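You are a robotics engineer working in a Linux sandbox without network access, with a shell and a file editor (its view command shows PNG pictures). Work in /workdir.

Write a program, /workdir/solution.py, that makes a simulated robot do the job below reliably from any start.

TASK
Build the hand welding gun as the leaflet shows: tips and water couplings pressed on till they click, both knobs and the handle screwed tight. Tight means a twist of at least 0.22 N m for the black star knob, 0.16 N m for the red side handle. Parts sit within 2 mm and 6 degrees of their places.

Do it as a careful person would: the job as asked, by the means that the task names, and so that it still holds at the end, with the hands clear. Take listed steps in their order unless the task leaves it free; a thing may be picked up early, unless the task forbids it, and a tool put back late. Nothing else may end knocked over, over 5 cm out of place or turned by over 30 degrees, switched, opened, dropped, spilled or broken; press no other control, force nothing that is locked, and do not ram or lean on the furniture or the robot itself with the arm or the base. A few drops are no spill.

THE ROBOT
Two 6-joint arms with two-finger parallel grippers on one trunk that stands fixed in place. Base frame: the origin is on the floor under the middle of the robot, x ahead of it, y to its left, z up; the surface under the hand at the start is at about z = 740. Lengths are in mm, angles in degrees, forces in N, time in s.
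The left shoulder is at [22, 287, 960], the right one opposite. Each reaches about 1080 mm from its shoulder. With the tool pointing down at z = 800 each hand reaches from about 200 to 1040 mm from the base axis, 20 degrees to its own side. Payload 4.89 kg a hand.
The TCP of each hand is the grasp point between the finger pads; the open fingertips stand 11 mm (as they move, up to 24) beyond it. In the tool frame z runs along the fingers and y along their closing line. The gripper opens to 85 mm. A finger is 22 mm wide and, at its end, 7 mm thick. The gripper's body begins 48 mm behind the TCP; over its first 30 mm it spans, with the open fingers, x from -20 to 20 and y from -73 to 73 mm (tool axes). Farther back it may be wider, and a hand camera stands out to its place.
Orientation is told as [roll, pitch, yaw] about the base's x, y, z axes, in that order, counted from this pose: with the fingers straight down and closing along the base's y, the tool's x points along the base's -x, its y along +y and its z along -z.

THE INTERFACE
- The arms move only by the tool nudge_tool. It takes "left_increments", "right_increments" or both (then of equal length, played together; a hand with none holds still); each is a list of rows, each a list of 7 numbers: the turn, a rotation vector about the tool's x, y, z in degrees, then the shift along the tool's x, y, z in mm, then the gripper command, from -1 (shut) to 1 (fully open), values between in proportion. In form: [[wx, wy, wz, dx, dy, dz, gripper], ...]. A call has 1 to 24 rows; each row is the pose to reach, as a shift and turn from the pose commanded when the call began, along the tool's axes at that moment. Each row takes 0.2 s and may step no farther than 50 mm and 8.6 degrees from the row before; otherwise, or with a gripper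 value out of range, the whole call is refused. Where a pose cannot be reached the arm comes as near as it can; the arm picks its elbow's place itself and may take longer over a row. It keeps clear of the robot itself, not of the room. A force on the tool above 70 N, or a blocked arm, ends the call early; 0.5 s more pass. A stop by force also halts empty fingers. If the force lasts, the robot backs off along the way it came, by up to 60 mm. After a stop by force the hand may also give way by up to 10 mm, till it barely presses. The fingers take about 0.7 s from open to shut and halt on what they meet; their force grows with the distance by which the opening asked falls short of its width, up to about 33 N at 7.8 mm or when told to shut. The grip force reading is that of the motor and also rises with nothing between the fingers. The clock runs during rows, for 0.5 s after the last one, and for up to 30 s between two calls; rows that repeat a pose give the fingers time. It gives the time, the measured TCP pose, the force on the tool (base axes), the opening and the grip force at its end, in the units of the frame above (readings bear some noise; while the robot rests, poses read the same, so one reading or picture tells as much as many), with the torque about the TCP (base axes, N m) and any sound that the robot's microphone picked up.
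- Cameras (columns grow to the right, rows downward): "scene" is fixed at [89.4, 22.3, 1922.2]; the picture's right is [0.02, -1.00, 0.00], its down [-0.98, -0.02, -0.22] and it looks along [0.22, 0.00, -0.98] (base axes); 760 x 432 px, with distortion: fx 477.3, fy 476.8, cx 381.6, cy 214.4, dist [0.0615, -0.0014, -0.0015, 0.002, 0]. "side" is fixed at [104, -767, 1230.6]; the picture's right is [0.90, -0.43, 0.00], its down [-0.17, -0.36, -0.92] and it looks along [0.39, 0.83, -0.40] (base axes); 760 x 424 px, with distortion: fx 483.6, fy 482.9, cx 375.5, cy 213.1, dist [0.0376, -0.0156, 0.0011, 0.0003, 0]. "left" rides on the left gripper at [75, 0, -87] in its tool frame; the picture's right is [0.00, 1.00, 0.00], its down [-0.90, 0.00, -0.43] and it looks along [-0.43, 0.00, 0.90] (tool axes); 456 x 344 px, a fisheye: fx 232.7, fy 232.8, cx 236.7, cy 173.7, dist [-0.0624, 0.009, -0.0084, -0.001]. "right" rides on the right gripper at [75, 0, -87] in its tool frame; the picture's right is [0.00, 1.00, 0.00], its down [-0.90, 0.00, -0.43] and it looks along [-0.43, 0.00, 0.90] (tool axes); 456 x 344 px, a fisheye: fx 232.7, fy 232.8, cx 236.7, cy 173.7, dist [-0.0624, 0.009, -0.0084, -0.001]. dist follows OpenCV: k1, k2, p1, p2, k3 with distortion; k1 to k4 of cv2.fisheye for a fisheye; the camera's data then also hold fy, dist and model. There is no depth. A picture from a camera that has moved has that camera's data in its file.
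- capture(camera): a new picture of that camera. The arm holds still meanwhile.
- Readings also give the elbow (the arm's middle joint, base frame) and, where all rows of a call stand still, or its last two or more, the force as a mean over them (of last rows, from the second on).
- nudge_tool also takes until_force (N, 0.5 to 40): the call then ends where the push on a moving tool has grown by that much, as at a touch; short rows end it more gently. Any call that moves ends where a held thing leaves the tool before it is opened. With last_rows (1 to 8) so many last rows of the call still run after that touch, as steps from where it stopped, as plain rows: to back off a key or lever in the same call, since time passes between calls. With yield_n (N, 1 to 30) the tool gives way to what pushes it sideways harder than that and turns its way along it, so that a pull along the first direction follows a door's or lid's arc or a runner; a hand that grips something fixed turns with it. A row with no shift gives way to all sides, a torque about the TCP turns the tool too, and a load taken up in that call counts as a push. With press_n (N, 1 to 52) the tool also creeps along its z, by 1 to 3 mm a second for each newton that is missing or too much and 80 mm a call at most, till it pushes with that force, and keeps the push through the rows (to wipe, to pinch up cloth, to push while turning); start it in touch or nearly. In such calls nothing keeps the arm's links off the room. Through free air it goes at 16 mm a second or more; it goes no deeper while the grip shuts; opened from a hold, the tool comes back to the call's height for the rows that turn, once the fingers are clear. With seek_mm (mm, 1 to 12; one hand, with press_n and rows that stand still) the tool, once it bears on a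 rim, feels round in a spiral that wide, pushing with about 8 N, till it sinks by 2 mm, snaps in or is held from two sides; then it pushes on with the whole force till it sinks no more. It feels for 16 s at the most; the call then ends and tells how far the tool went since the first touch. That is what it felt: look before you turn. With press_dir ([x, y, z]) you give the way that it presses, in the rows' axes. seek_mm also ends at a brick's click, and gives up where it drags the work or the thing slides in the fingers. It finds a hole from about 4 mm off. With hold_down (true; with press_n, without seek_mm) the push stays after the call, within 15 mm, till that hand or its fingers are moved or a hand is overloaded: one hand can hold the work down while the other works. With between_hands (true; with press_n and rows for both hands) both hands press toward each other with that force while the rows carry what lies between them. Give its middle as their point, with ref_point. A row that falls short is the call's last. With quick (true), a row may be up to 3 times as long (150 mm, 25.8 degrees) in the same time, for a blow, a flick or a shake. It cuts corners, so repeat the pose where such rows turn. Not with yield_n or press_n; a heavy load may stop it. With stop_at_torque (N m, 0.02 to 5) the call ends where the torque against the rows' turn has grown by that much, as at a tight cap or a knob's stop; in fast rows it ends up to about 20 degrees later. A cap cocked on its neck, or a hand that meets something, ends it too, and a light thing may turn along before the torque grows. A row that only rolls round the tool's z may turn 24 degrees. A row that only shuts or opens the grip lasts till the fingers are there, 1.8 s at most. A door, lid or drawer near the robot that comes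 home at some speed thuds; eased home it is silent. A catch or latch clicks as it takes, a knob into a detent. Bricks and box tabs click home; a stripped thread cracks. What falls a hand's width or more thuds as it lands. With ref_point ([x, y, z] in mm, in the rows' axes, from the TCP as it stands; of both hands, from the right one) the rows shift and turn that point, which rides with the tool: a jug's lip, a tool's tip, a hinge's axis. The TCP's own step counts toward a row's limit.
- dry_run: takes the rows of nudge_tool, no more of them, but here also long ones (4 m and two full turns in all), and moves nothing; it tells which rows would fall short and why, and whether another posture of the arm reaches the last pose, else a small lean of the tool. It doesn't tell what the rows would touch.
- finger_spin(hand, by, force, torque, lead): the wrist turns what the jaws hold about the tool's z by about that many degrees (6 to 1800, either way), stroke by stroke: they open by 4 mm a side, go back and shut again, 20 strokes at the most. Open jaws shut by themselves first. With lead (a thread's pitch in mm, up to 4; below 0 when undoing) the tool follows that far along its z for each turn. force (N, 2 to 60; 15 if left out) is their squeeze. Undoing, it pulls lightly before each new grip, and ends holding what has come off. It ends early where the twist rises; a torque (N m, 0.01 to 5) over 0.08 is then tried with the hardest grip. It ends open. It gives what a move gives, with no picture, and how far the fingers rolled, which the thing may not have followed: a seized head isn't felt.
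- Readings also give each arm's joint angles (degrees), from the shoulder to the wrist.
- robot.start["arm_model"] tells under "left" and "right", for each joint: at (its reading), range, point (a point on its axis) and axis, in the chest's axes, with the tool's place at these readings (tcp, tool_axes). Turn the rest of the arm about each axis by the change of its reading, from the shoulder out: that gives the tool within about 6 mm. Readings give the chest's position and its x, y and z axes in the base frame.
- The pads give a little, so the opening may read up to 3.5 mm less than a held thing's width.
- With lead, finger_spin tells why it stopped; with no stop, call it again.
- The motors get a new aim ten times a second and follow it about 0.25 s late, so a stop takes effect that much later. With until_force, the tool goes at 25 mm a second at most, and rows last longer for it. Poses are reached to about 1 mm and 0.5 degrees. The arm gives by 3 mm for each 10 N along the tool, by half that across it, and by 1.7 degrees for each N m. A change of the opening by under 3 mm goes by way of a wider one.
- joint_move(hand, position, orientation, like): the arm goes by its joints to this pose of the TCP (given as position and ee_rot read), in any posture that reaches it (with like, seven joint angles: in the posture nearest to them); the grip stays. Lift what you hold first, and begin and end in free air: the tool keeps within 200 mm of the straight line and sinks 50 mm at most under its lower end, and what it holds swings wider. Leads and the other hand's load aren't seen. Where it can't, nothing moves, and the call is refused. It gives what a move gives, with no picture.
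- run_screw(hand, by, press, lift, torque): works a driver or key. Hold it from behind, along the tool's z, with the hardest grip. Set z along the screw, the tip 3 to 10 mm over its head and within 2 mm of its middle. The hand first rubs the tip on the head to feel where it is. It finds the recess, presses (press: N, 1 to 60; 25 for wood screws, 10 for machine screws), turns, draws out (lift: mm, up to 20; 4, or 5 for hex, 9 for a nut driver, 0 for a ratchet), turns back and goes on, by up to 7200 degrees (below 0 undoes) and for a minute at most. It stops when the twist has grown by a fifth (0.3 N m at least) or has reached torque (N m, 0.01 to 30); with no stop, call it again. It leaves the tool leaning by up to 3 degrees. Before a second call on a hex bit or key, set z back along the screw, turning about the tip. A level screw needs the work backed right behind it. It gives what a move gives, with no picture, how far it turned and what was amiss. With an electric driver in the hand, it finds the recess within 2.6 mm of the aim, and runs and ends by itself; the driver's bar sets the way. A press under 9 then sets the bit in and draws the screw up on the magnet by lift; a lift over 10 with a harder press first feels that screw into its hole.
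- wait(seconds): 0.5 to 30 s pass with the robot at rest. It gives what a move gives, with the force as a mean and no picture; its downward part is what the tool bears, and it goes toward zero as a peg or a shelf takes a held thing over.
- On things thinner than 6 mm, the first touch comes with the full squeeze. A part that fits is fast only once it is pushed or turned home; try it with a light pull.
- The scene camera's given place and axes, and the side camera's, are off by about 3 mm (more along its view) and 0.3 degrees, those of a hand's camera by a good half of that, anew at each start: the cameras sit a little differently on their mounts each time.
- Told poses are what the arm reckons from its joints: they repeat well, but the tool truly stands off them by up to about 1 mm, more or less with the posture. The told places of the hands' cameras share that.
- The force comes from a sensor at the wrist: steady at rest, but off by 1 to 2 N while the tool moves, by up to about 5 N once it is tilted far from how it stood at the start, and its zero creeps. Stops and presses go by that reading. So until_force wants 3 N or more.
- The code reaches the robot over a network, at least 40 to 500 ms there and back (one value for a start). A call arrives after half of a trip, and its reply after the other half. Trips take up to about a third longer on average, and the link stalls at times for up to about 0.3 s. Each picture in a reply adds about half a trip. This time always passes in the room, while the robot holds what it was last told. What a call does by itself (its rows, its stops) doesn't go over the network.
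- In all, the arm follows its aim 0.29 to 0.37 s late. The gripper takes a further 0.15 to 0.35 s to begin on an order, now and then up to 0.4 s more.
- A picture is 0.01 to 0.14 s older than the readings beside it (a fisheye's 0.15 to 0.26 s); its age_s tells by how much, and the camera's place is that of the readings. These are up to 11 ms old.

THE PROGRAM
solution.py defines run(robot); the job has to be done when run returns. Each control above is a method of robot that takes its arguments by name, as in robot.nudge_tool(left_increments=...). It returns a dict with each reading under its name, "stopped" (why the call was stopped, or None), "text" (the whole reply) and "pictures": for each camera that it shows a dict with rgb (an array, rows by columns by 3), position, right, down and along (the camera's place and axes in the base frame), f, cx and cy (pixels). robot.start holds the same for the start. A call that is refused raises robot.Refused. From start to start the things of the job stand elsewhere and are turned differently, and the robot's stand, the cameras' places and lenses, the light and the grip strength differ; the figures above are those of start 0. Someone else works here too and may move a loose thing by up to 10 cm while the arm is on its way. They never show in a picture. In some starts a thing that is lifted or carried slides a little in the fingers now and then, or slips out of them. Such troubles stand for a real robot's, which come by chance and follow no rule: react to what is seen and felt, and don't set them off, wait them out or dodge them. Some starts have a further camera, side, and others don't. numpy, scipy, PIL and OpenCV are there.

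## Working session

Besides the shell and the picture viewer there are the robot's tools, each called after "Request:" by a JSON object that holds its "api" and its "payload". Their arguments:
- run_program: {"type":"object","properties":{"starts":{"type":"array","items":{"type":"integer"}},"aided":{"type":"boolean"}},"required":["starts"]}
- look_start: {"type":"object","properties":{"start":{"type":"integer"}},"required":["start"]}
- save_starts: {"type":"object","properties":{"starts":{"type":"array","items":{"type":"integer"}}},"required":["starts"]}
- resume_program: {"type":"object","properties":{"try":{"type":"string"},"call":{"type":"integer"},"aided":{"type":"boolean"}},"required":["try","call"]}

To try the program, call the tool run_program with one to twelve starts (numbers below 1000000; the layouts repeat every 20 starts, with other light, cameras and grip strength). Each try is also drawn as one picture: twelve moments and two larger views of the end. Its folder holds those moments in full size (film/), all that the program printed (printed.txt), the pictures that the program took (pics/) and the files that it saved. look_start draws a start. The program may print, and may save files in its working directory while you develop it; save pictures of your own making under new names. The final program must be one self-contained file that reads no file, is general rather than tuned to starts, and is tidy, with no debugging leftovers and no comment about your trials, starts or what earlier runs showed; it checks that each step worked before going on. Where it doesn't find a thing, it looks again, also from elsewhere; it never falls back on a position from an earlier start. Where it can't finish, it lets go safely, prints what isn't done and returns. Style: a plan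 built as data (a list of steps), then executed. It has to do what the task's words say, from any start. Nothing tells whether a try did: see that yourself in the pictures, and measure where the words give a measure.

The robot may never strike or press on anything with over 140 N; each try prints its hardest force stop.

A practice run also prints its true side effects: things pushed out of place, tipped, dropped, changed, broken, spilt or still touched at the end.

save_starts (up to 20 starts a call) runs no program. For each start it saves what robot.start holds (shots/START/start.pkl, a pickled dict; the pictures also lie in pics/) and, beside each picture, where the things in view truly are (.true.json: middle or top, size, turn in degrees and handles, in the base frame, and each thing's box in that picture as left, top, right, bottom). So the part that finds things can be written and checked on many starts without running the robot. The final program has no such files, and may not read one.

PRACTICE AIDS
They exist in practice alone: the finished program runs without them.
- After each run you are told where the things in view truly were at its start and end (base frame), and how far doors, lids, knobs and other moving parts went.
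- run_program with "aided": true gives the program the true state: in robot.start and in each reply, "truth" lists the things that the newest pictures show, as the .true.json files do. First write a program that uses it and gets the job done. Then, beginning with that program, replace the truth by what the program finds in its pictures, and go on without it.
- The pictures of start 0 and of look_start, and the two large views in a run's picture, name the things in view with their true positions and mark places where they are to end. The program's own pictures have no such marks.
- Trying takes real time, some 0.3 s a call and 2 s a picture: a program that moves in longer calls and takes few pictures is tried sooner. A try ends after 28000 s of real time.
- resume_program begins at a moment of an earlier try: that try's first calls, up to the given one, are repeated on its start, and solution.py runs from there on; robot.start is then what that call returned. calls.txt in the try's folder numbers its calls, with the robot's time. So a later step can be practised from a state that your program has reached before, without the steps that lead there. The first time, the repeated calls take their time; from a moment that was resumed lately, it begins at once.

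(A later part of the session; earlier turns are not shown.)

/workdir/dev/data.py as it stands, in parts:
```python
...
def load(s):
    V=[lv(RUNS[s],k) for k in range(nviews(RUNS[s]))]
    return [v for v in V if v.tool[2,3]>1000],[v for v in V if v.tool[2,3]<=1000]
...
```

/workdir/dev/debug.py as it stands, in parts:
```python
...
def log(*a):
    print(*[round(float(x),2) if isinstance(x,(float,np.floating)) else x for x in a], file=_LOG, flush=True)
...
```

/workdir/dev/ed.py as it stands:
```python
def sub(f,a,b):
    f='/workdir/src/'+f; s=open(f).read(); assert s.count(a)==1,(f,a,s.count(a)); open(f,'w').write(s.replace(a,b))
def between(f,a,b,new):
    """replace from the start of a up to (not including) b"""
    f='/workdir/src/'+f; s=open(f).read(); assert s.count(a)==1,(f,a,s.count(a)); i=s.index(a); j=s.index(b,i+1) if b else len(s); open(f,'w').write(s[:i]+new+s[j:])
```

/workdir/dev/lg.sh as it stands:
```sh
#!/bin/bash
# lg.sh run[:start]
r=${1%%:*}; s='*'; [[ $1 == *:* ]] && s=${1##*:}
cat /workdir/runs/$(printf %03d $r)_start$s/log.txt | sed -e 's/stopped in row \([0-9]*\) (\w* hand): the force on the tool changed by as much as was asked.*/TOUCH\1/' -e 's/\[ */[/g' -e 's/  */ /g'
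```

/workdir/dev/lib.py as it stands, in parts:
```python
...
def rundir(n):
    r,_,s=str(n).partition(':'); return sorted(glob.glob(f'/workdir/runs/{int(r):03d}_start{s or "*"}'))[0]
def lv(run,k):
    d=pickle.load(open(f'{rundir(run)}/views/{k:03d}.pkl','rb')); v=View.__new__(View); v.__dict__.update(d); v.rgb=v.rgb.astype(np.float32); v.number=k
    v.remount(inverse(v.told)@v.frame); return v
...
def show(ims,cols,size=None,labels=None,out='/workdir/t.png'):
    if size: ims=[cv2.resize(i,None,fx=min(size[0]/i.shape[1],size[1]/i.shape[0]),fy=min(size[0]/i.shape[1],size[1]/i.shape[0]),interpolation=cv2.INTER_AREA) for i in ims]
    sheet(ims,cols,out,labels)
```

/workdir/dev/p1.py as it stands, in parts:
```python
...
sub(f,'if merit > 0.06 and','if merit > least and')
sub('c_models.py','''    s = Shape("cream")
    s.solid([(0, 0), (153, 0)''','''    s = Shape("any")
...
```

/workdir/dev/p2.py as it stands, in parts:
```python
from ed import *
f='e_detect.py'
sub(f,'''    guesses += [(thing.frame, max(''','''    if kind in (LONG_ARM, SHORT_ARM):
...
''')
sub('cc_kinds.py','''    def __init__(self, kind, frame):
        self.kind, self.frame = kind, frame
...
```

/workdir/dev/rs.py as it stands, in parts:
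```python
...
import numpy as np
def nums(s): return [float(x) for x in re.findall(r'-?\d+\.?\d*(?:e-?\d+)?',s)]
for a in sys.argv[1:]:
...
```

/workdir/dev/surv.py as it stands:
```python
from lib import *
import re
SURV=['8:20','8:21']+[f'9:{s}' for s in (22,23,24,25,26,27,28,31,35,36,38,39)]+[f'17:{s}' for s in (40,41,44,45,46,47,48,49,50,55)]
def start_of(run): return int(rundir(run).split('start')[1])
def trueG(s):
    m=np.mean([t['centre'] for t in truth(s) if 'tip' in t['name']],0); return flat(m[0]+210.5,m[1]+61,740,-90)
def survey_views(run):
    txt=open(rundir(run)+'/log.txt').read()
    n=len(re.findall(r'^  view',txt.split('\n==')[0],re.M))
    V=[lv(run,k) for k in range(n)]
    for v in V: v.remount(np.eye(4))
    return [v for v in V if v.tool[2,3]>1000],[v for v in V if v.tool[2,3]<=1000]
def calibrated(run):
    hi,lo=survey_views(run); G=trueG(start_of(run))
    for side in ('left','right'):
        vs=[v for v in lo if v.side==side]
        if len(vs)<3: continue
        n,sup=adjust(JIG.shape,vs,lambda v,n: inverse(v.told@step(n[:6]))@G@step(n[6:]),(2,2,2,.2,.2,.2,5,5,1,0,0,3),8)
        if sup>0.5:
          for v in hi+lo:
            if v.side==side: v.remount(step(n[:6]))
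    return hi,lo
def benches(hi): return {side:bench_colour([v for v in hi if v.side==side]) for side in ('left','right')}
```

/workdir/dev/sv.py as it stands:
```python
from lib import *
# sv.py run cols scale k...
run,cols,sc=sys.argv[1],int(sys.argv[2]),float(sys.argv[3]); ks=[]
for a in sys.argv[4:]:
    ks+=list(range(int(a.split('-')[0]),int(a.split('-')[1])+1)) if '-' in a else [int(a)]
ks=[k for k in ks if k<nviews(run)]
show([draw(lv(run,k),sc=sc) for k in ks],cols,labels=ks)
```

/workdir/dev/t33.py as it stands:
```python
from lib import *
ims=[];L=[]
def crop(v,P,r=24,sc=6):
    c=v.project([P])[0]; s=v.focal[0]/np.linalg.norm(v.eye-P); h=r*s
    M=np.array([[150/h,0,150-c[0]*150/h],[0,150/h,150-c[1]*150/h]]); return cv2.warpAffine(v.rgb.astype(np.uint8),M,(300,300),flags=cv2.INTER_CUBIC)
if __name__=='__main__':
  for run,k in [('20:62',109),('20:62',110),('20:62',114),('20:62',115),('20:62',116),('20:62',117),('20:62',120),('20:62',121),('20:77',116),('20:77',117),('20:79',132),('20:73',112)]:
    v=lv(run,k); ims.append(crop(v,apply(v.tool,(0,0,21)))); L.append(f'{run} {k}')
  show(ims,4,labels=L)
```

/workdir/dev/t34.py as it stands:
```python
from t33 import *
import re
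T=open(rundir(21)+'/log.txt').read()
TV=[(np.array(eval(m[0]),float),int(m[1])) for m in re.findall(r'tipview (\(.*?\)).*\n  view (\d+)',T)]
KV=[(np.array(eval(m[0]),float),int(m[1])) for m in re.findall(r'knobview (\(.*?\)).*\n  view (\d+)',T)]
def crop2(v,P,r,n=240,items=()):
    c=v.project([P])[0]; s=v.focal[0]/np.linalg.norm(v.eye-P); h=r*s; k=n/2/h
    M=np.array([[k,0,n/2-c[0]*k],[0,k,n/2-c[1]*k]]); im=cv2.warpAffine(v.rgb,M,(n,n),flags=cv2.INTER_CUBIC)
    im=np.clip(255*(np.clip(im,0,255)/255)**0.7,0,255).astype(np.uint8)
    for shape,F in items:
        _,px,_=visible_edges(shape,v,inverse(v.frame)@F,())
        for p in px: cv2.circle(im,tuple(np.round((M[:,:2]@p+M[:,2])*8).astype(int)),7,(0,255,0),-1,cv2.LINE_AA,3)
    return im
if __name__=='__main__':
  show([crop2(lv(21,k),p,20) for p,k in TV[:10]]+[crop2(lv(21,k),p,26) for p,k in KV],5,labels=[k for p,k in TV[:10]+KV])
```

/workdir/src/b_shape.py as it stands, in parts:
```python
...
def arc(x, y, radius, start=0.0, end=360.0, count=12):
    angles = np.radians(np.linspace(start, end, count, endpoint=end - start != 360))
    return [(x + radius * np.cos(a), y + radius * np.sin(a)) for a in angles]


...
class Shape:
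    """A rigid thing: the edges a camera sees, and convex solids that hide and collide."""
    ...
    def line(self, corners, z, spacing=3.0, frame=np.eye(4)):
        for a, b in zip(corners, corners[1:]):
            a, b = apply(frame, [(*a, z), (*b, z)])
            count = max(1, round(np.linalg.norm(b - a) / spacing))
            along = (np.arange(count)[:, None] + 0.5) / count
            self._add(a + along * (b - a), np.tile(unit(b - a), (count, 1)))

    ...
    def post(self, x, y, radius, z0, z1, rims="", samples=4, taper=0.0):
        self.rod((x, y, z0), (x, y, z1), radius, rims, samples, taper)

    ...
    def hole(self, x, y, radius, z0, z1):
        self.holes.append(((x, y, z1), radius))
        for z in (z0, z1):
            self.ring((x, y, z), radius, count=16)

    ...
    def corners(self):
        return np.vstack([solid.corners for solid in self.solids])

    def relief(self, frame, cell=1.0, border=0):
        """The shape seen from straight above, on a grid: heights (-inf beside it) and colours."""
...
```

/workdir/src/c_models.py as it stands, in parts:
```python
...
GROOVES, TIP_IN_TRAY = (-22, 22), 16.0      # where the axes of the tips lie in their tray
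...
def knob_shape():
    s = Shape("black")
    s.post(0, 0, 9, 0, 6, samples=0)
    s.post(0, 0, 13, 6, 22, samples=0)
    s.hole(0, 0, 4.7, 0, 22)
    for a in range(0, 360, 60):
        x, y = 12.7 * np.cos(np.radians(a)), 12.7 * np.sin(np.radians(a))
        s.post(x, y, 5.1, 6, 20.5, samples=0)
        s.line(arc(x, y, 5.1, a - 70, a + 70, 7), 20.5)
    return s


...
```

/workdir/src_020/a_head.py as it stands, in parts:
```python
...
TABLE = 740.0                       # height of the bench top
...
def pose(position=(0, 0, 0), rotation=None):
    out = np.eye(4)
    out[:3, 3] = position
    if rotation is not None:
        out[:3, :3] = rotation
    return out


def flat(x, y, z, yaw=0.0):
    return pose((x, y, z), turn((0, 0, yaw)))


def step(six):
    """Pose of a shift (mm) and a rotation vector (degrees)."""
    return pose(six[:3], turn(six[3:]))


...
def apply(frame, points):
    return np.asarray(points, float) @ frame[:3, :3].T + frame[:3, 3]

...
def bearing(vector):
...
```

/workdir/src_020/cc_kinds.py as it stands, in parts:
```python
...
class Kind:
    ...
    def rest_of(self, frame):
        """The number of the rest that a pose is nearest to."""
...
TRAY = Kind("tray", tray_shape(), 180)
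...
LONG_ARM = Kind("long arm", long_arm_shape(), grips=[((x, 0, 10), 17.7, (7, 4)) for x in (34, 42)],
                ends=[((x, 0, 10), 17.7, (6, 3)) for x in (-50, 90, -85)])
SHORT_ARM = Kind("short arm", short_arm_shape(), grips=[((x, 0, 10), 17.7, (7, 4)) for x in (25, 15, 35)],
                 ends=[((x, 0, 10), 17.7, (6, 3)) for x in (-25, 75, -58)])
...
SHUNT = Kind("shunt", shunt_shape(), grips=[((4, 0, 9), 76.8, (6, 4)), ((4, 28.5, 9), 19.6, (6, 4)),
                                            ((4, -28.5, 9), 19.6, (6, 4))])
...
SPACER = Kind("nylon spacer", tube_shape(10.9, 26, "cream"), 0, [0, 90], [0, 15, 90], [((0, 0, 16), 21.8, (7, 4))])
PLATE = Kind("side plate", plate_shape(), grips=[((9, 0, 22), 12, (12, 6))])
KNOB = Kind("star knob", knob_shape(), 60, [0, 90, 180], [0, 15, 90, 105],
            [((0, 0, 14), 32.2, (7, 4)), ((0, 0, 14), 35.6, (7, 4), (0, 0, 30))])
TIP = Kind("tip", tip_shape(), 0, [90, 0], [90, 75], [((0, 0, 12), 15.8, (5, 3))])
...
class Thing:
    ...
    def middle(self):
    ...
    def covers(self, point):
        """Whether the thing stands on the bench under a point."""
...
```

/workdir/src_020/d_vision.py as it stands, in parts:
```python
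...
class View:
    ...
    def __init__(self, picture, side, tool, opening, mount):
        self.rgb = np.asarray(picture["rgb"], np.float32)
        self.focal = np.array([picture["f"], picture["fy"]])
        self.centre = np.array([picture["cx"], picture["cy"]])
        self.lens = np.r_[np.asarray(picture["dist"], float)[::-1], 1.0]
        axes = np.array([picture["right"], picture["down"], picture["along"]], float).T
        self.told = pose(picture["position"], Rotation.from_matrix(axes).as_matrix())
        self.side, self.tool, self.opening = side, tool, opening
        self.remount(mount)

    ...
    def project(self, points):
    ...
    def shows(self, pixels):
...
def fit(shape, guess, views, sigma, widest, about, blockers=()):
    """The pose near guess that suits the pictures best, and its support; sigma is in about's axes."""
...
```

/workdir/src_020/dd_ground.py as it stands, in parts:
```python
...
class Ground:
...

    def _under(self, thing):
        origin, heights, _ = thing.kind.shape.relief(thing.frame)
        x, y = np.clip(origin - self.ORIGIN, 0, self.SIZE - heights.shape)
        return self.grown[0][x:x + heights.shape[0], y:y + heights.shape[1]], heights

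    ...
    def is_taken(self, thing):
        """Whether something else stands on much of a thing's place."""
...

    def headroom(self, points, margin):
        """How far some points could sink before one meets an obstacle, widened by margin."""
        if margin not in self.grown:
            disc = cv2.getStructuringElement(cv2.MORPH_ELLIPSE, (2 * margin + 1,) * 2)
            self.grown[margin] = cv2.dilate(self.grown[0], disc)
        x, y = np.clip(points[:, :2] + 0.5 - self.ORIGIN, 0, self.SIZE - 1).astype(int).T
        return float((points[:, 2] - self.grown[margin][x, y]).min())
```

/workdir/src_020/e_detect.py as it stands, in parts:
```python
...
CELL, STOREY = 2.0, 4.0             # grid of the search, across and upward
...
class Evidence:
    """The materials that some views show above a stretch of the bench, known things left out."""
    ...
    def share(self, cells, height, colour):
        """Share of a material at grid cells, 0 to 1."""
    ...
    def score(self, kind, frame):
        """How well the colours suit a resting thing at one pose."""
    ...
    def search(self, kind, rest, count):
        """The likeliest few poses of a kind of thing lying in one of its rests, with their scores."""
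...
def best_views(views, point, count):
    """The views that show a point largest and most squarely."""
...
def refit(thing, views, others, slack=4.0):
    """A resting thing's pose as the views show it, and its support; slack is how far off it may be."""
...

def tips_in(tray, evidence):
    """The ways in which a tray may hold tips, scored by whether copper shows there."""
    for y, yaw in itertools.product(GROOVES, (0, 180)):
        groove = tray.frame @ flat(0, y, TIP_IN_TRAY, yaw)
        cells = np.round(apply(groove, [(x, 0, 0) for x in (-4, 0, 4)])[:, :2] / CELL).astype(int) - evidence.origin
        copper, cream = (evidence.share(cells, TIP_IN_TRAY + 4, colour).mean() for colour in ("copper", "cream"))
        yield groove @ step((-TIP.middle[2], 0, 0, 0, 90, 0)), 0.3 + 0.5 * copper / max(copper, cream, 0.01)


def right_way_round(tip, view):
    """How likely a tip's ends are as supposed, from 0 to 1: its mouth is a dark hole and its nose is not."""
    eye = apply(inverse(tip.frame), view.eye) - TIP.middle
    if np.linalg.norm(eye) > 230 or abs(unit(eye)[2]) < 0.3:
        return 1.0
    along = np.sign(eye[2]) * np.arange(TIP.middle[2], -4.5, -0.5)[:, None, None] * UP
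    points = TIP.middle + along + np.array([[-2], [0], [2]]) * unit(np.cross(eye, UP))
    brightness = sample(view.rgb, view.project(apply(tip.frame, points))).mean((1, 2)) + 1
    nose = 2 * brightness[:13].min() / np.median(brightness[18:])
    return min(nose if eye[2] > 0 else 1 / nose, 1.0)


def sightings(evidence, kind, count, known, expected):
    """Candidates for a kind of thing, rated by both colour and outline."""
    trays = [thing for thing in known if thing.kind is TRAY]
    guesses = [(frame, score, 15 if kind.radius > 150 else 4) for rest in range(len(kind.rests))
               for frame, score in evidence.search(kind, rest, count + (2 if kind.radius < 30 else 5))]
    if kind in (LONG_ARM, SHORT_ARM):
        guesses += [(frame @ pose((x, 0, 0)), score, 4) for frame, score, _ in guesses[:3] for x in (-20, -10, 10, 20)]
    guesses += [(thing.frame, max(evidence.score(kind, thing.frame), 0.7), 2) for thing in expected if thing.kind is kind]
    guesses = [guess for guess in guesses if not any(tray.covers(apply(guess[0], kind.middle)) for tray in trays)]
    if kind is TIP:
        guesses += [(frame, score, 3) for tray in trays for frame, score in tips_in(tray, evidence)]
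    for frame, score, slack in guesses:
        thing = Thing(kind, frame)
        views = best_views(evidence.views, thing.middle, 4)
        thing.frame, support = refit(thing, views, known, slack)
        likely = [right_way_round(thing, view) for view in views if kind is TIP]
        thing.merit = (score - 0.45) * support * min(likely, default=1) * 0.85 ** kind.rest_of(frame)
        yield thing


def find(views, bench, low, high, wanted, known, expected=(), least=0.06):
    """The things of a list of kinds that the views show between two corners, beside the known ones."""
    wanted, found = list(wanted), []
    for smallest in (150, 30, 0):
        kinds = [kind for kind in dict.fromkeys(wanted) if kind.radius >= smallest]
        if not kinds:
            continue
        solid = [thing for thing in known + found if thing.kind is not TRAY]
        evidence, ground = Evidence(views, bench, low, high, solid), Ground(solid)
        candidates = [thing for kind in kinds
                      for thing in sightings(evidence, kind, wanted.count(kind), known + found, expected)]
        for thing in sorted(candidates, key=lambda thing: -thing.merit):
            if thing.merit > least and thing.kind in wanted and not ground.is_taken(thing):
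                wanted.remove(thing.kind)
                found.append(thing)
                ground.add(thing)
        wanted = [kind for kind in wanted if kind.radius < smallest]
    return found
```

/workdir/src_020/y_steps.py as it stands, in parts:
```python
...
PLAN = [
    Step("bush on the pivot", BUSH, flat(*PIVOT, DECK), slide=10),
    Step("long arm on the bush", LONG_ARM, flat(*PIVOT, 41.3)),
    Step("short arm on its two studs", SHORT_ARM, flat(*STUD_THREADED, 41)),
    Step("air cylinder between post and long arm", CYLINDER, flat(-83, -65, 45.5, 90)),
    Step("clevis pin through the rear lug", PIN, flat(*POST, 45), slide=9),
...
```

```bash
cd /workdir/dev; ./lg.sh 20:76 | sed -n '/== knob on the thr/,/== tip/p' | grep -v "^ #" | grep -B1 "close look\|refound" | grep -v "^--" | tr '\n' ' ' | sed 's/close look star knob//g; s/array//g; s/np.float32//g; s/\([0-9]\.[0-9][0-9]\)[0-9]*/\1/g; s/ view/\nview/g' | head -12;  ./lg.sh 20:67 | sed -n '/== knob on the thr/,/== tip/p' | grep -v "^ #" | grep -B1 "close look\|refound" | grep -v "^--" | tr '\n' ' ' | sed 's/close look star knob//g; s/array//g; s/np.float32//g; s/\([0-9]\.[0-9][0-9]\)[0-9]*/\1/g; s/ view/\nview/g' | head -24; python3 sv.py 20:67 6 0.44 106-135
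```

```text
view 99  [(([-1.08, -0.05, 0. ]), ([0., 0., 1.]), -21.97, (0.14))] 
view 103  [(([-2.25, -1.55, 5.1 ]), ([0.56, 0.83, 0. ]), 146.16, (0.07))] 
view 104  [(([7.32, 11.09, -5.1 ]), ([0., 0., 1.]), -32.40, (0.14))] 
view 105  [(([-0.85, -1.49, 0. ]), ([0., 0., 1.]), -32.63, (0.11))] 
view 109  [(([-0.05, -2.8 , 0. ]), ([0., 0., 1.]), -20.53, (0.10))] 
view 110  [(([-1.48, -3.43, 0. ]), ([0., 0., 1.]), -22.61, (0.10))] 
view 115  [(([-3.01, 0.19, 0. ]), ([0., 0., 1.]), -14.08, (0.09))] 
view 116  [(([-0.02, 0.12, 0. ]), ([0., 0., 1.]), -12.27, (0.08))] 
view 121  [(([-2.02, -2.6 , 0. ]), ([0., 0., 1.]), -20.57, (0.11))] 
view 122  [(([-1.07, 3.36, 0. ]), ([0., 0., 1.]), 23.75, (0.09))] 
view 126 refound star knob [576.65 139.44 756.1 ] [-0.4 0.92 0. ] 0.16 

view 102  [(([1.64, 0.67, 0. ]), ([0., 0., 1.]), -10.20, (0.16))] 
view 103  [(([-0.35, -0.18, 0. ]), ([0., 0., 1.]), -10.16, (0.17))] 
view 107  [(([-7.03, -4.57, 5.1 ]), ([0.87, 0.5 , 0. ]), 120.08, (0.12))] 
view 108  [(([19.94, 7.62, -5.1 ]), ([0., 0., 1.]), 17.80, (0.07))] 
view 135 refound star knob [388.11 -65.07 756.1 ] [0.76 0.65 0. ] 0.13 
view 136  [(([4.4 , 3.13, -5.1 ]), ([0., 0., 1.]), 1.39, (0.16))] 
view 140  [(([-5.99, -4.22, 5.1 ]), ([0.86, 0.51, 0. ]), 120.95, (0.14))] 
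view 141  [(([4.42, 2.92, -5.1 ]), ([0., 0., 1.]), -6.62, (0.14))] 
view 145  [(([-4.85, -3.04, 5.1 ]), ([0.91, 0.42, 0. ]), 114.91, (0.11))] 
view 146  [(([10.01, 4.65, 0. ]), ([-0.92, -0.39, 0. ]), -67.02, (0.17))] 
view 147  [(([-0.34, -0.27, 0. ]), ([-0.91, -0.41, 0. ]), -66.09, 0.08)] 
view 151  [(([3.55, -2.47, 0. ]), ([0., 0., -1.]), -178.67, (0.22))] 
view 152  [(([-0.22, 0.71, 0. ]), ([0., 0., -1.]), -179.32, (0.22))] 
view 156  [(([-7.11, 1.98, 0. ]), ([0.92, -0.38, 0. ]), 67.61, (0.11))] 
view 157  [(([1.71, -1.12, 0. ]), ([0.96, -0.27, 0. ]), 74.39, (0.22))] 
view 161  [(([-0.81, 0.03, 0. ]), ([0., 0., 1.]), -61.23, 0.15)] 
view 162  [(([-0.46, -0.15, 0. ]), ([0., 0., 1.]), -0.77, (0.28))] 
```

View /workdir/t.png

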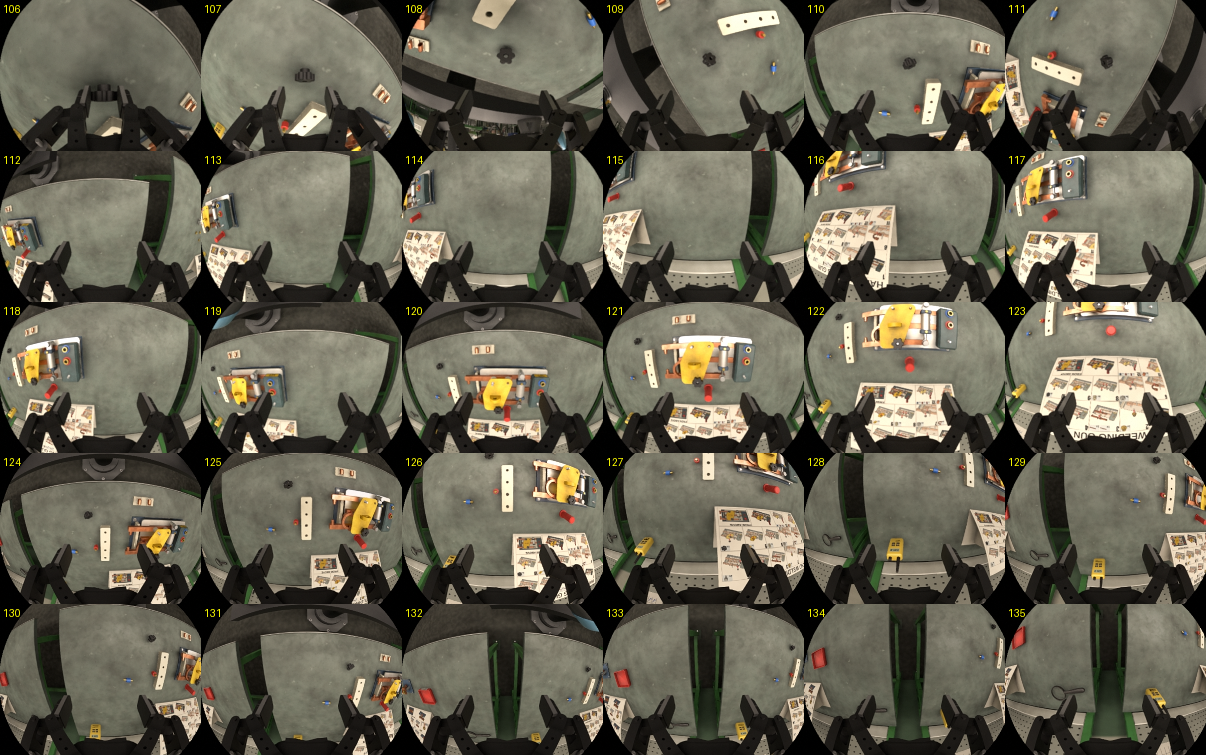

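```bash
cd /workdir/dev; cat > t36.py <<'E'
from t34 import *
def knob(hub=9.5,hz=8.5,core=13.2,l0=9.5,l1=21,lr=5.0,lc=12.6):
    s = Shape("black")
    s.post(0, 0, hub, 0, hz, "s", samples=3)
    s.post(0, 0, core, hz, 22, samples=0)
    s.hole(0, 0, 4.6, 0, 22)
    for a in range(0, 360, 60):
        x, y = lc * np.cos(np.radians(a)), lc * np.sin(np.radians(a))
        s.post(x, y, lr, l0, l1, samples=3)
        for z in (l0,l1): s.line(arc(x, y, lr, a - 70, a + 70, 5), z)
    return s
if __name__=='__main__':
    V=[lv('20:67',k) for k in range(107,112)]
    S=knob(); best=[]
    for tilt in (35,50,90,125,145):
      for yaw in range(0,360,30):
        for spin in (0,30):
          F=flat(388,-65,754,yaw)@step((0,0,0,0,tilt,0))@flat(0,0,-12,spin)
          G,s=fit(S,F,V,(4,4,3,10,10,10),8,pose((388,-65,754))); best.append((s,G))
    best.sort(key=lambda r:-r[0])
    for s,G in best[:5]: print(round(s,2),G[:3,3],G[:3,2],np.degrees(np.arccos(G[2,2])),apply(G,S.corners())[:,2].min(), bearing(G[2,:3]))
    G=best[0][1]; P=apply(G,(0,0,11)); pickle.dump(G,open('knobG.pkl','wb'))
    show([crop2(v,P,26) for v in V]+[crop2(v,P,26,items=[(S,G)]) for v in V],5)
E
python3 t36.py
```

```text
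0.53 [384.04 -66.64 746.05] [0.67 0.38 0.64] 50.343371891705466 738.7357071643568 149.75718110084
0.53 [384.05 -66.66 746.09] [0.67 0.38 0.64] 50.53653600410606 738.755726031477 150.26782939183977
0.53 [384.01 -66.59 746.04] [0.67 0.38 0.64] 50.2607353308172 738.736598877424 -150.51286846351556
0.53 [383.97 -66.65 746.17] [0.67 0.38 0.63] 50.88633336703432 738.8036016321392 149.6764842798874
0.51 [384.14 -66.98 745.8 ] [0.66 0.4  0.64] 50.120980467637864 738.5147984413995 150.76937749200835
```

View /workdir/t.png

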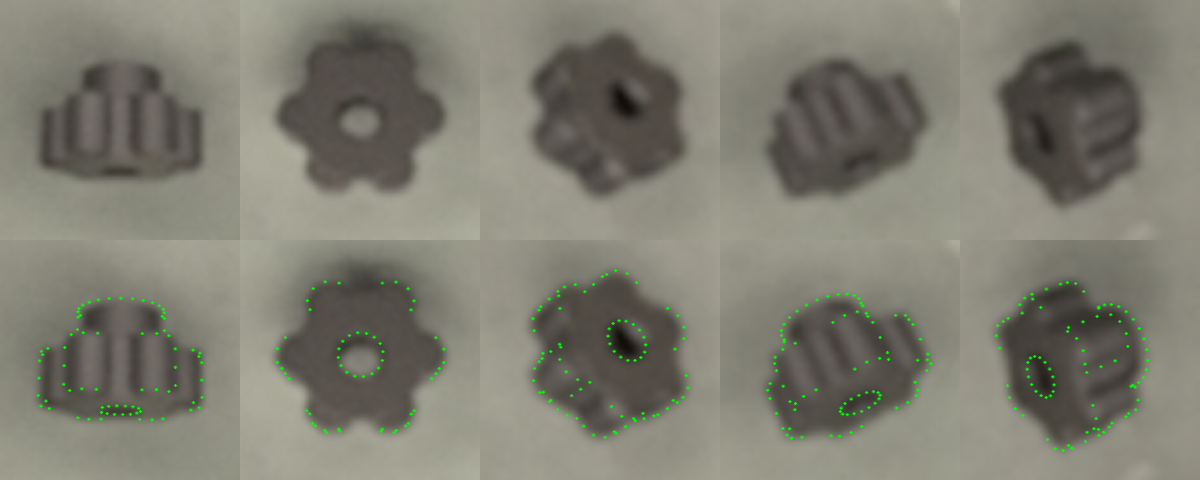

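```bash
cd /workdir/dev; cat > t37.py <<'E'
from t36 import *
V=[lv('20:67',k) for k in range(107,112)]; G=pickle.load(open('knobG.pkl','rb'))
U=[lv(21,k) for k in range(25,31)]
H=max((fit(knob(),flat(307,-220,740,y),U,(2,2,0,0,0,10),4,pose((307,-220,750))) for y in (0,20,40)),key=lambda r:r[1])[0]
def sc(p):
    S=knob(**p); a=fit(S,G,V,(1,1,1,3,3,3),3,pose(apply(G,(0,0,11)))); b=fit(S,H,U,(1,1,0.5,0,0,3),3,pose(H[:3,3])); return a[1]+b[1],a,b
p=dict(hub=9,hz=8.5,core=13.2,l0=9.,l1=21,lr=4.8,lc=12.6); best=sc(p)
for d in (0.6,0.6,0.3,0.3):
    for k in p:
        for s in (d,-d):
            q={**p,k:p[k]+s}; r=sc(q)
            if r[0]>best[0]: p,best=q,r
print(p,best[1][1],best[2][1]); G=best[1][0]; S=knob(**p)
print(np.degrees(np.arccos(G[2,2])),apply(G,S.corners())[:,2].min(),best[2][0][:3,3], 'old upright',fit(KNOB.shape,H,U,(1,1,0.5,0,0,3),3,pose(H[:3,3]))[1])
for t in range(40,60,2):
    F=step((0,0,0,0,t,0))@flat(0,0,0,30); print(t,round((apply(F,(0,0,13))[2]-apply(F,S.corners())[:,2].min()),2),end='; ')
E
python3 t37.py
```

```text
{'hub': 8.4, 'hz': 7.8999999999999995, 'core': 14.099999999999998, 'l0': 9.6, 'l1': 20.099999999999998, 'lr': 5.699999999999999, 'lc': 12.299999999999999} 0.5770119758038936 0.7473855175779647
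49.76454388578968 739.387751454467 [ 306.44 -219.56  740.42] old upright 0.7166288990380222
40 15.36; 42 15.28; 44 15.19; 46 15.07; 48 14.94; 50 14.79; 52 14.98; 54 15.23; 56 15.46; 58 15.67; 
```

```bash
cd /workdir/dev; python3 - <<'E'
from ed import *
between('c_models.py','    s.post(0, 0, 9, 0, 6, samples=0)','    return s','''    s.post(0, 0, 8.4, 0, 8, "s", samples=3)
    s.post(0, 0, 13.3, 8, 22, samples=0)
    s.hole(0, 0, 4.6, 0, 22)
    for a in range(0, 360, 60):
        x, y = 12.4 * np.cos(np.radians(a)), 12.4 * np.sin(np.radians(a))
        s.post(x, y, 5.45, 9.5, 20.3, samples=3)
        for z in (9.5, 20.3):
            s.line(arc(x, y, 5.45, a - 70, a + 70, 6), z)
''')
sub('cc_kinds.py','''60, [0, 90, 180], [0, 15, 90, 105],
            [((0, 0, 14), 32.2, (7, 4)), ((0, 0, 14), 35.6, (7, 4), (0, 0, 30))])''','''60, [0, 50, 90, 180], [0, 15, 50, 90, 105],
            [((0, 0, 14), 32.2, (7, 4)), ((0, 0, 14), 35.6, (7, 4), (0, 0, 30))])''')
between('e_detect.py','def tips_in(','def right_way_round','''def tips_in(tray, evidence):
    """The ways in which a tray may hold tips, scored by whether copper shows there."""
    frame, support = refit(tray, best_views(evidence.views, tray.middle, 4), (), 3)
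    for y, yaw in itertools.product(GROOVES if support > 0.3 else (), (0, 180)):
        groove = frame @ flat(0, y, TIP_IN_TRAY, yaw)
        cells = np.round(apply(groove, [(x, 0, 0) for x in (-4, 0, 4)])[:, :2] / CELL).astype(int) - evidence.origin
        copper, cream = (evidence.share(cells, TIP_IN_TRAY + 4, colour).mean() for colour in ("copper", "cream"))
        yield groove @ step((-TIP.middle[2], 0, 0, 0, 90, 0)), 0.3 + 0.5 * copper / max(copper, cream, 0.01)


''')
sub('e_detect.py',"guesses += [(frame, score, 3) for tray","guesses += [(frame, score, 0.2) for tray")
sub('e_detect.py',"* 0.85 ** kind.rest_of(frame)","* (0.85 if kind.rest_of(frame) else 1)")
E
cat > t38.py <<'E'
from surv import *
from t34 import crop2
def bench_of(run):
    hi,lo=survey_views(run); return benches(hi)
def cands(run,ks,kind,near,known=()):
    V=[lv(run,k) for k in ks]; near=np.array(near[:2],float)
    ev=Evidence(V,bench_of(run),near-130,near+130,[t for t in known if t.kind is not TRAY])
    C=sorted(sightings(ev,kind,1,list(known),()),key=lambda t:-t.merit)
    return V,ev,C
def tilt(F): return round(np.degrees(np.arccos(np.clip(F[2,2],-1,1))))
if __name__=='__main__':
  ims=[];L=[]
  for run,ks,near in [('20:67',[107],(388,-65)),('20:67',[108],(388,-65)),('20:67',[109,110,111],(388,-65)),('20:67',[136],(388,-65)),('20:67',[140],(388,-65)),('20:67',[141],(388,-65)),('20:67',[146],(388,-65)),('20:67',[151],None),('20:67',[156],None),('20:67',[162],None),
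      ('20:76',[103],(576,139)),('20:76',[104],(576,139)),('20:76',[109],(576,139)),('20:76',[124,125,126],(576,139)),('20:76',[99],None)]:
    if near is None: v=lv(run,ks[0]); near=apply(v.tool,(0,0,70))
    V,ev,C=cands(run,ks,KNOB,near)
    print(run,ks,' | '.join(f'{tilt(t.frame)} {t.middle[:2].round()} {bearing(t.frame[:3,2]):.0f} s{ev.score(KNOB,t.frame):.2f} m{t.merit:.2f}' for t in C[:3]))
    if C: ims.append(crop2(V[0],C[0].middle,30,items=[(KNOB.shape,C[0].frame)])); L.append(f'{ks[0]} t{tilt(C[0].frame)}')
  show(ims,5,labels=L)
E
python3 t38.py
```

```text
20:67 [107] 50 [392. -62.] 30 s0.77 m0.18 | 90 [391. -63.] 30 s0.70 m0.12 | 90 [389. -64.] -93 s0.77 m0.07
20:67 [108] 0 [399. -58.] 0 s0.67 m0.10 | 50 [404. -57.] -153 s0.70 m0.07 | 50 [394. -58.] -42 s0.65 m0.05
20:67 [109, 110, 111] 50 [391. -63.] 30 s0.81 m0.18 | 90 [390. -62.] 25 s0.80 m0.11 | 0 [394. -61.] 0 s0.73 m0.08
20:67 [136] 50 [390. -63.] 30 s0.85 m0.26 | 0 [392. -62.] 0 s0.77 m0.18 | 90 [397. -59.] -152 s0.79 m0.10
20:67 [140] 90 [386. -65.] 32 s0.77 m0.09 | 50 [387. -63.] -7 s0.77 m0.08 | 90 [386. -63.] 150 s0.73 m0.07
20:67 [141] 0 [390. -62.] 0 s0.74 m0.15 | 50 [388. -60.] -45 s0.80 m0.09 | 90 [387. -63.] 18 s0.79 m0.09
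20:67 [146] 0 [391. -62.] 0 s0.78 m0.17 | 50 [389. -59.] -45 s0.82 m0.10 | 90 [388. -63.] 25 s0.81 m0.10
20:67 [151] 180 [395. -63.] 1 s0.88 m0.24 | 0 [396. -64.] 0 s0.79 m0.17 | 50 [396. -65.] 38 s0.84 m0.11
20:67 [156] 90 [385. -60.] -16 s0.77 m0.17 | 90 [393. -62.] 165 s0.71 m0.14 | 0 [390. -61.] 0 s0.74 m0.11
20:67 [162] 0 [390. -61.] 0 s0.86 m0.27 | 50 [392. -62.] 146 s0.80 m0.10 | 180 [394. -60.] -1 s0.76 m0.09
20:76 [103] 50 [580. 102.] 61 s0.76 m0.13 | 90 [578.  98.] 59 s0.77 m0.06 | 90 [576. 101.] -82 s0.76 m0.05
20:76 [104] 0 [585. 109.] 0 s0.73 m0.11 | 0 [582. 104.] 0 s0.69 m0.09 | 180 [579.  99.] -27 s0.71 m0.08
20:76 [109] 0 [679.  23.] 0 s0.51 m0.06 | 0 [717.  31.] 0 s0.64 m0.05 | 180 [685.  26.] -16 s0.55 m0.05
20:76 [124, 125, 126] 90 [576. 139.] 115 s0.81 m0.16 | 90 [572. 140.] -38 s0.74 m0.08 | 50 [573. 142.] -33 s0.74 m0.07
20:76 [99] 0 [467.  84.] 0 s0.82 m0.19 | 180 [468.  87.] -25 s0.72 m0.09 | 50 [472.  91.] -132 s0.66 m0.09
```

View /workdir/t.png

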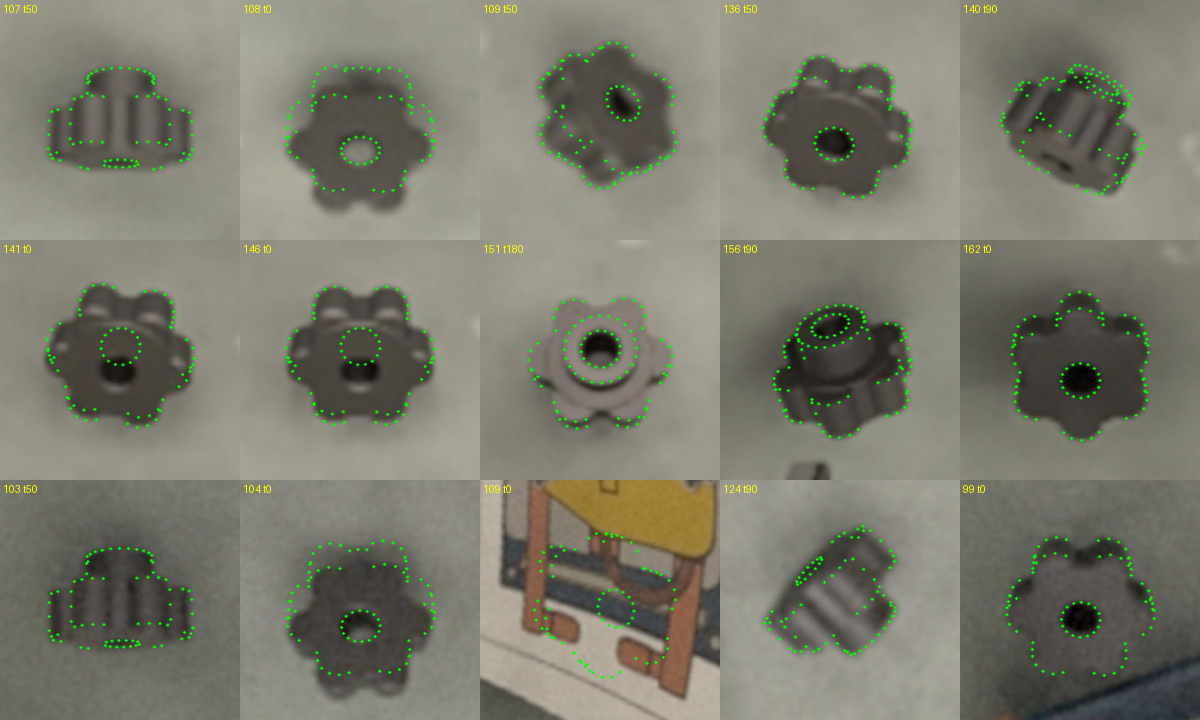

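```bash
cd /workdir/dev; python3 - <<'E'
from ed import *
# vision
sub('e_detect.py',"< 100)\n","< (100 if kind.radius > 30 else 25))\n")
between('e_detect.py','    guesses = [(frame, score, 15','def find(','''    guesses = [(frame, score, 15 if kind.radius > 150 else 4, 1.0) for rest in range(len(kind.rests))
               for frame, score in evidence.search(kind, rest, count + 5)]
    if kind in (LONG_ARM, SHORT_ARM):
        guesses += [(frame @ pose((x, 0, 0)), *rest) for frame, *rest in guesses[:3] for x in (-20, -10, 10, 20)]
    guesses += [(thing.frame, max(evidence.score(kind, thing.frame), 0.7), 2, 1.2) for thing in expected]
    guesses = [guess for guess in guesses if not any(tray.covers(apply(guess[0], kind.middle)) for tray in trays)]
    if kind is TIP:
        guesses += [(frame, score, 0.2, 1.0) for tray in trays for frame, score in tips_in(tray, evidence)]
    for frame, score, slack, trust in guesses:
        thing = Thing(kind, frame)
        views = best_views(evidence.views, thing.middle, 4)
        thing.frame, support = refit(thing, views, known, slack)
        likely = [right_way_round(thing, view) for view in views if kind is TIP]
        thing.merit = trust * (score - 0.45) * support * min(likely, default=1) * (0.85 if kind.rest_of(frame) else 1)
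        yield thing


''')
# ground
between('dd_ground.py','    def _under(','    def headroom(','''    def _heights(self, margin):
        """The heights with each obstacle widened by margin."""
        if margin not in self.grown:
            disc = cv2.getStructuringElement(cv2.MORPH_ELLIPSE, (2 * margin + 1,) * 2)
            self.grown[margin] = cv2.dilate(self.grown[0], disc)
        return self.grown[margin]

    def _under(self, thing, margin=0):
        origin, heights, _ = thing.kind.shape.relief(thing.frame)
        x, y = np.clip(origin - self.ORIGIN, 0, self.SIZE - heights.shape)
        return self._heights(margin)[x:x + heights.shape[0], y:y + heights.shape[1]], heights

    def add(self, thing):
        window, heights = self._under(thing)
        np.maximum(window, heights, out=window, casting="unsafe")

    def overlap(self, thing, margin=0):
        """The share of a thing's place that something else takes up."""
        window, heights = self._under(thing, margin)
        return np.mean(window[heights > 0] > TABLE)

''')
between('dd_ground.py','''        if margin not in self.grown:
            disc = cv2.getStructuringElement(cv2.MORPH_ELLIPSE, (2 * margin + 1,) * 2)
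            self.grown[margin] = cv2.dilate(self.grown[0], disc)
        x, y''',None,'''        x, y = np.clip(points[:, :2] + 0.5 - self.ORIGIN, 0, self.SIZE - 1).astype(int).T
        return float((points[:, 2] - self._heights(margin)[x, y]).min())
''')
sub('e_detect.py','not ground.is_taken(thing)','ground.overlap(thing) < 0.35')
E
python3 t38.py
```

```text
20:67 [107] 50 [392. -62.] 30 s0.77 m0.18 | 50 [392. -62.] 30 s0.76 m0.16 | 90 [391. -63.] 30 s0.70 m0.12
20:67 [108] 0 [399. -58.] 0 s0.67 m0.10 | 50 [404. -57.] -153 s0.70 m0.07 | 50 [400. -54.] -115 s0.67 m0.06
20:67 [109, 110, 111] 50 [391. -63.] 30 s0.81 m0.18 | 50 [391. -63.] 29 s0.81 m0.16 | 90 [390. -62.] 25 s0.80 m0.11
20:67 [136] 50 [390. -63.] 30 s0.85 m0.26 | 50 [390. -63.] 30 s0.85 m0.24 | 0 [392. -62.] 0 s0.77 m0.18
20:67 [140] 50 [388. -63.] 22 s0.79 m0.17 | 90 [386. -65.] 32 s0.77 m0.09 | 90 [386. -65.] 33 s0.77 m0.08
20:67 [141] 50 [388. -63.] 23 s0.79 m0.23 | 50 [388. -63.] 22 s0.79 m0.22 | 0 [390. -62.] 0 s0.74 m0.15
20:67 [146] 50 [389. -63.] 24 s0.83 m0.25 | 50 [389. -63.] 24 s0.83 m0.24 | 0 [391. -62.] 0 s0.78 m0.17
20:67 [151] 180 [395. -63.] 1 s0.88 m0.24 | 0 [396. -64.] 0 s0.79 m0.17 | 50 [394. -63.] -29 s0.82 m0.12
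20:67 [156] 90 [385. -60.] -16 s0.77 m0.17 | 90 [385. -60.] -16 s0.78 m0.16 | 90 [393. -62.] 165 s0.71 m0.14
20:67 [162] 0 [390. -61.] 0 s0.86 m0.27 | 50 [392. -62.] 146 s0.80 m0.10 | 180 [394. -60.] -1 s0.76 m0.09
20:76 [103] 50 [580. 102.] 61 s0.76 m0.13 | 90 [578.  98.] 59 s0.77 m0.06 | 50 [578. 101.] 78 s0.78 m0.06
20:76 [104] 50 [580. 101.] 61 s0.70 m0.16 | 50 [580. 101.] 61 s0.71 m0.16 | 0 [585. 109.] 0 s0.73 m0.11
20:76 [109] 0 [679.  23.] 0 s0.51 m0.06 | 0 [717.  31.] 0 s0.64 m0.05 | 180 [685.  26.] -16 s0.55 m0.05
20:76 [124, 125, 126] 90 [576. 139.] 115 s0.81 m0.16 | 50 [576. 140.] 116 s0.74 m0.11 | 90 [575. 140.] -51 s0.74 m0.08
20:76 [99] 0 [467.  84.] 0 s0.82 m0.19 | 180 [468.  87.] -25 s0.72 m0.09 | 50 [472.  91.] -132 s0.66 m0.09
```

```bash
cd /workdir/dev; cat > t39.py <<'E'
from surv import *
def nums(s): return [float(x) for x in re.findall(r'-?\d+\.?\d*(?:e-?\d+)?',s)]
KINDS={t.kind.name:t.kind for t in PLAN}
for d in sorted(glob.glob('/workdir/runs/020_start*')+glob.glob('/workdir/runs/017_start*')):
    L=open(d+'/log.txt').read().split('\n'); view=0; step_=0
    for i,l in enumerate(L):
        if l.startswith('  view'): view=int(l.split()[1])
        if l.startswith('=='): step_+=1
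        if l.startswith('close look'):
            n=nums(l.split('[',1)[1].replace('float32',''))
            if (not n or np.hypot(n[0],n[1])>20): print(d[-11:],'step',step_,l[11:24],'v',view,np.round(n[:2]) if n else None)
E
python3 t39.py | head -50
```

```text
017_start40 step 1 flanged bush  v 32 [ 71. -27.]
017_start47 step 10 nylon spacer  v 81 [-64.  60.]
017_start50 step 7 shunt [(array v 73 [-54.  51.]
017_start55 step 6 clevis pin [] v 61 None
017_start55 step 6 clevis pin [] v 65 None
017_start55 step 6 clevis pin [] v 69 None
017_start55 step 6 clevis pin [] v 73 None
017_start55 step 6 clevis pin [] v 77 None
017_start55 step 6 clevis pin [] v 81 None
017_start55 step 6 clevis pin [] v 85 None
020_start64 step 10 nylon spacer  v 81 [17. 74.]
020_start64 step 15 star knob [(a v 111 [-27.   0.]
020_start64 step 15 star knob [(a v 112 [-27.   0.]
020_start64 step 15 star knob [] v 168 None
020_start64 step 15 star knob [] v 194 None
020_start67 step 12 nylon spacer  v 85 [-18. -49.]
020_start67 step 12 nylon spacer  v 86 [-14. -41.]
020_start67 step 15 star knob [(a v 108 [20.  8.]
020_start72 step 3 short arm [(a v 48 [40. 44.]
020_start79 step 2 long arm [(ar v 41 [37. 37.]
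```

```bash
cd /workdir/dev; cat > t40.py <<'E'
from surv import *
def nums(s): return [float(x) for x in re.findall(r'-?\d+\.?\d*(?:e-?\d+)?',s)]
for run,kind,vk in [('17:47',SPACER,81),('17:50',SHUNT,73),('20:64',SPACER,81),('20:67',SPACER,85),('20:72',SHORT_ARM,48),('20:79',LONG_ARM,41)]:
    L=open(rundir(run)+'/log.txt').read().split('\n'); c=apply(lv(run,vk).tool,(0,0,70))
    F=[nums(l[6+len(kind.name):]) for l in L if l.startswith('found '+kind.name)]
    n=min(F,key=lambda n:np.hypot(n[0]-c[0],n[1]-c[1])); frame=flat(n[0],n[1],740,n[3])@flat(*-kind.middle[:2],0)
    out=[]
    for k in range(18,vk+1):
        v=lv(run,k); t=Thing(kind,frame)
        if v.shows(v.project([t.middle]))[0] and np.linalg.norm(v.eye-t.middle)<420: out.append(f'{k}:{refit(t,[v],[],3)[1]:.1f}')
    print(run,kind.name,vk,*out[-14:])
E
python3 t40.py
```

```text
17:47 nylon spacer 81 21:0.9 27:0.8 30:0.8 31:0.8 32:0.8 60:0.7 73:0.4 74:0.8 75:0.8 79:0.8 80:0.8 81:0.0
17:50 shunt 73 45:0.7 46:0.7 47:0.7 72:0.8 73:0.0
20:64 nylon spacer 81 50:0.7 70:0.0 80:0.0 81:0.0
20:67 nylon spacer 85 21:0.8 27:0.7 30:0.8 31:0.7 32:0.8 54:0.7 70:0.7 75:0.7 76:0.7 77:0.7 85:0.0
20:72 short arm 48 24:0.8 26:0.6 30:0.8 32:0.5 41:0.7 43:0.7 46:0.8 47:0.0 48:0.0
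20:79 long arm 41 41:0.1
```

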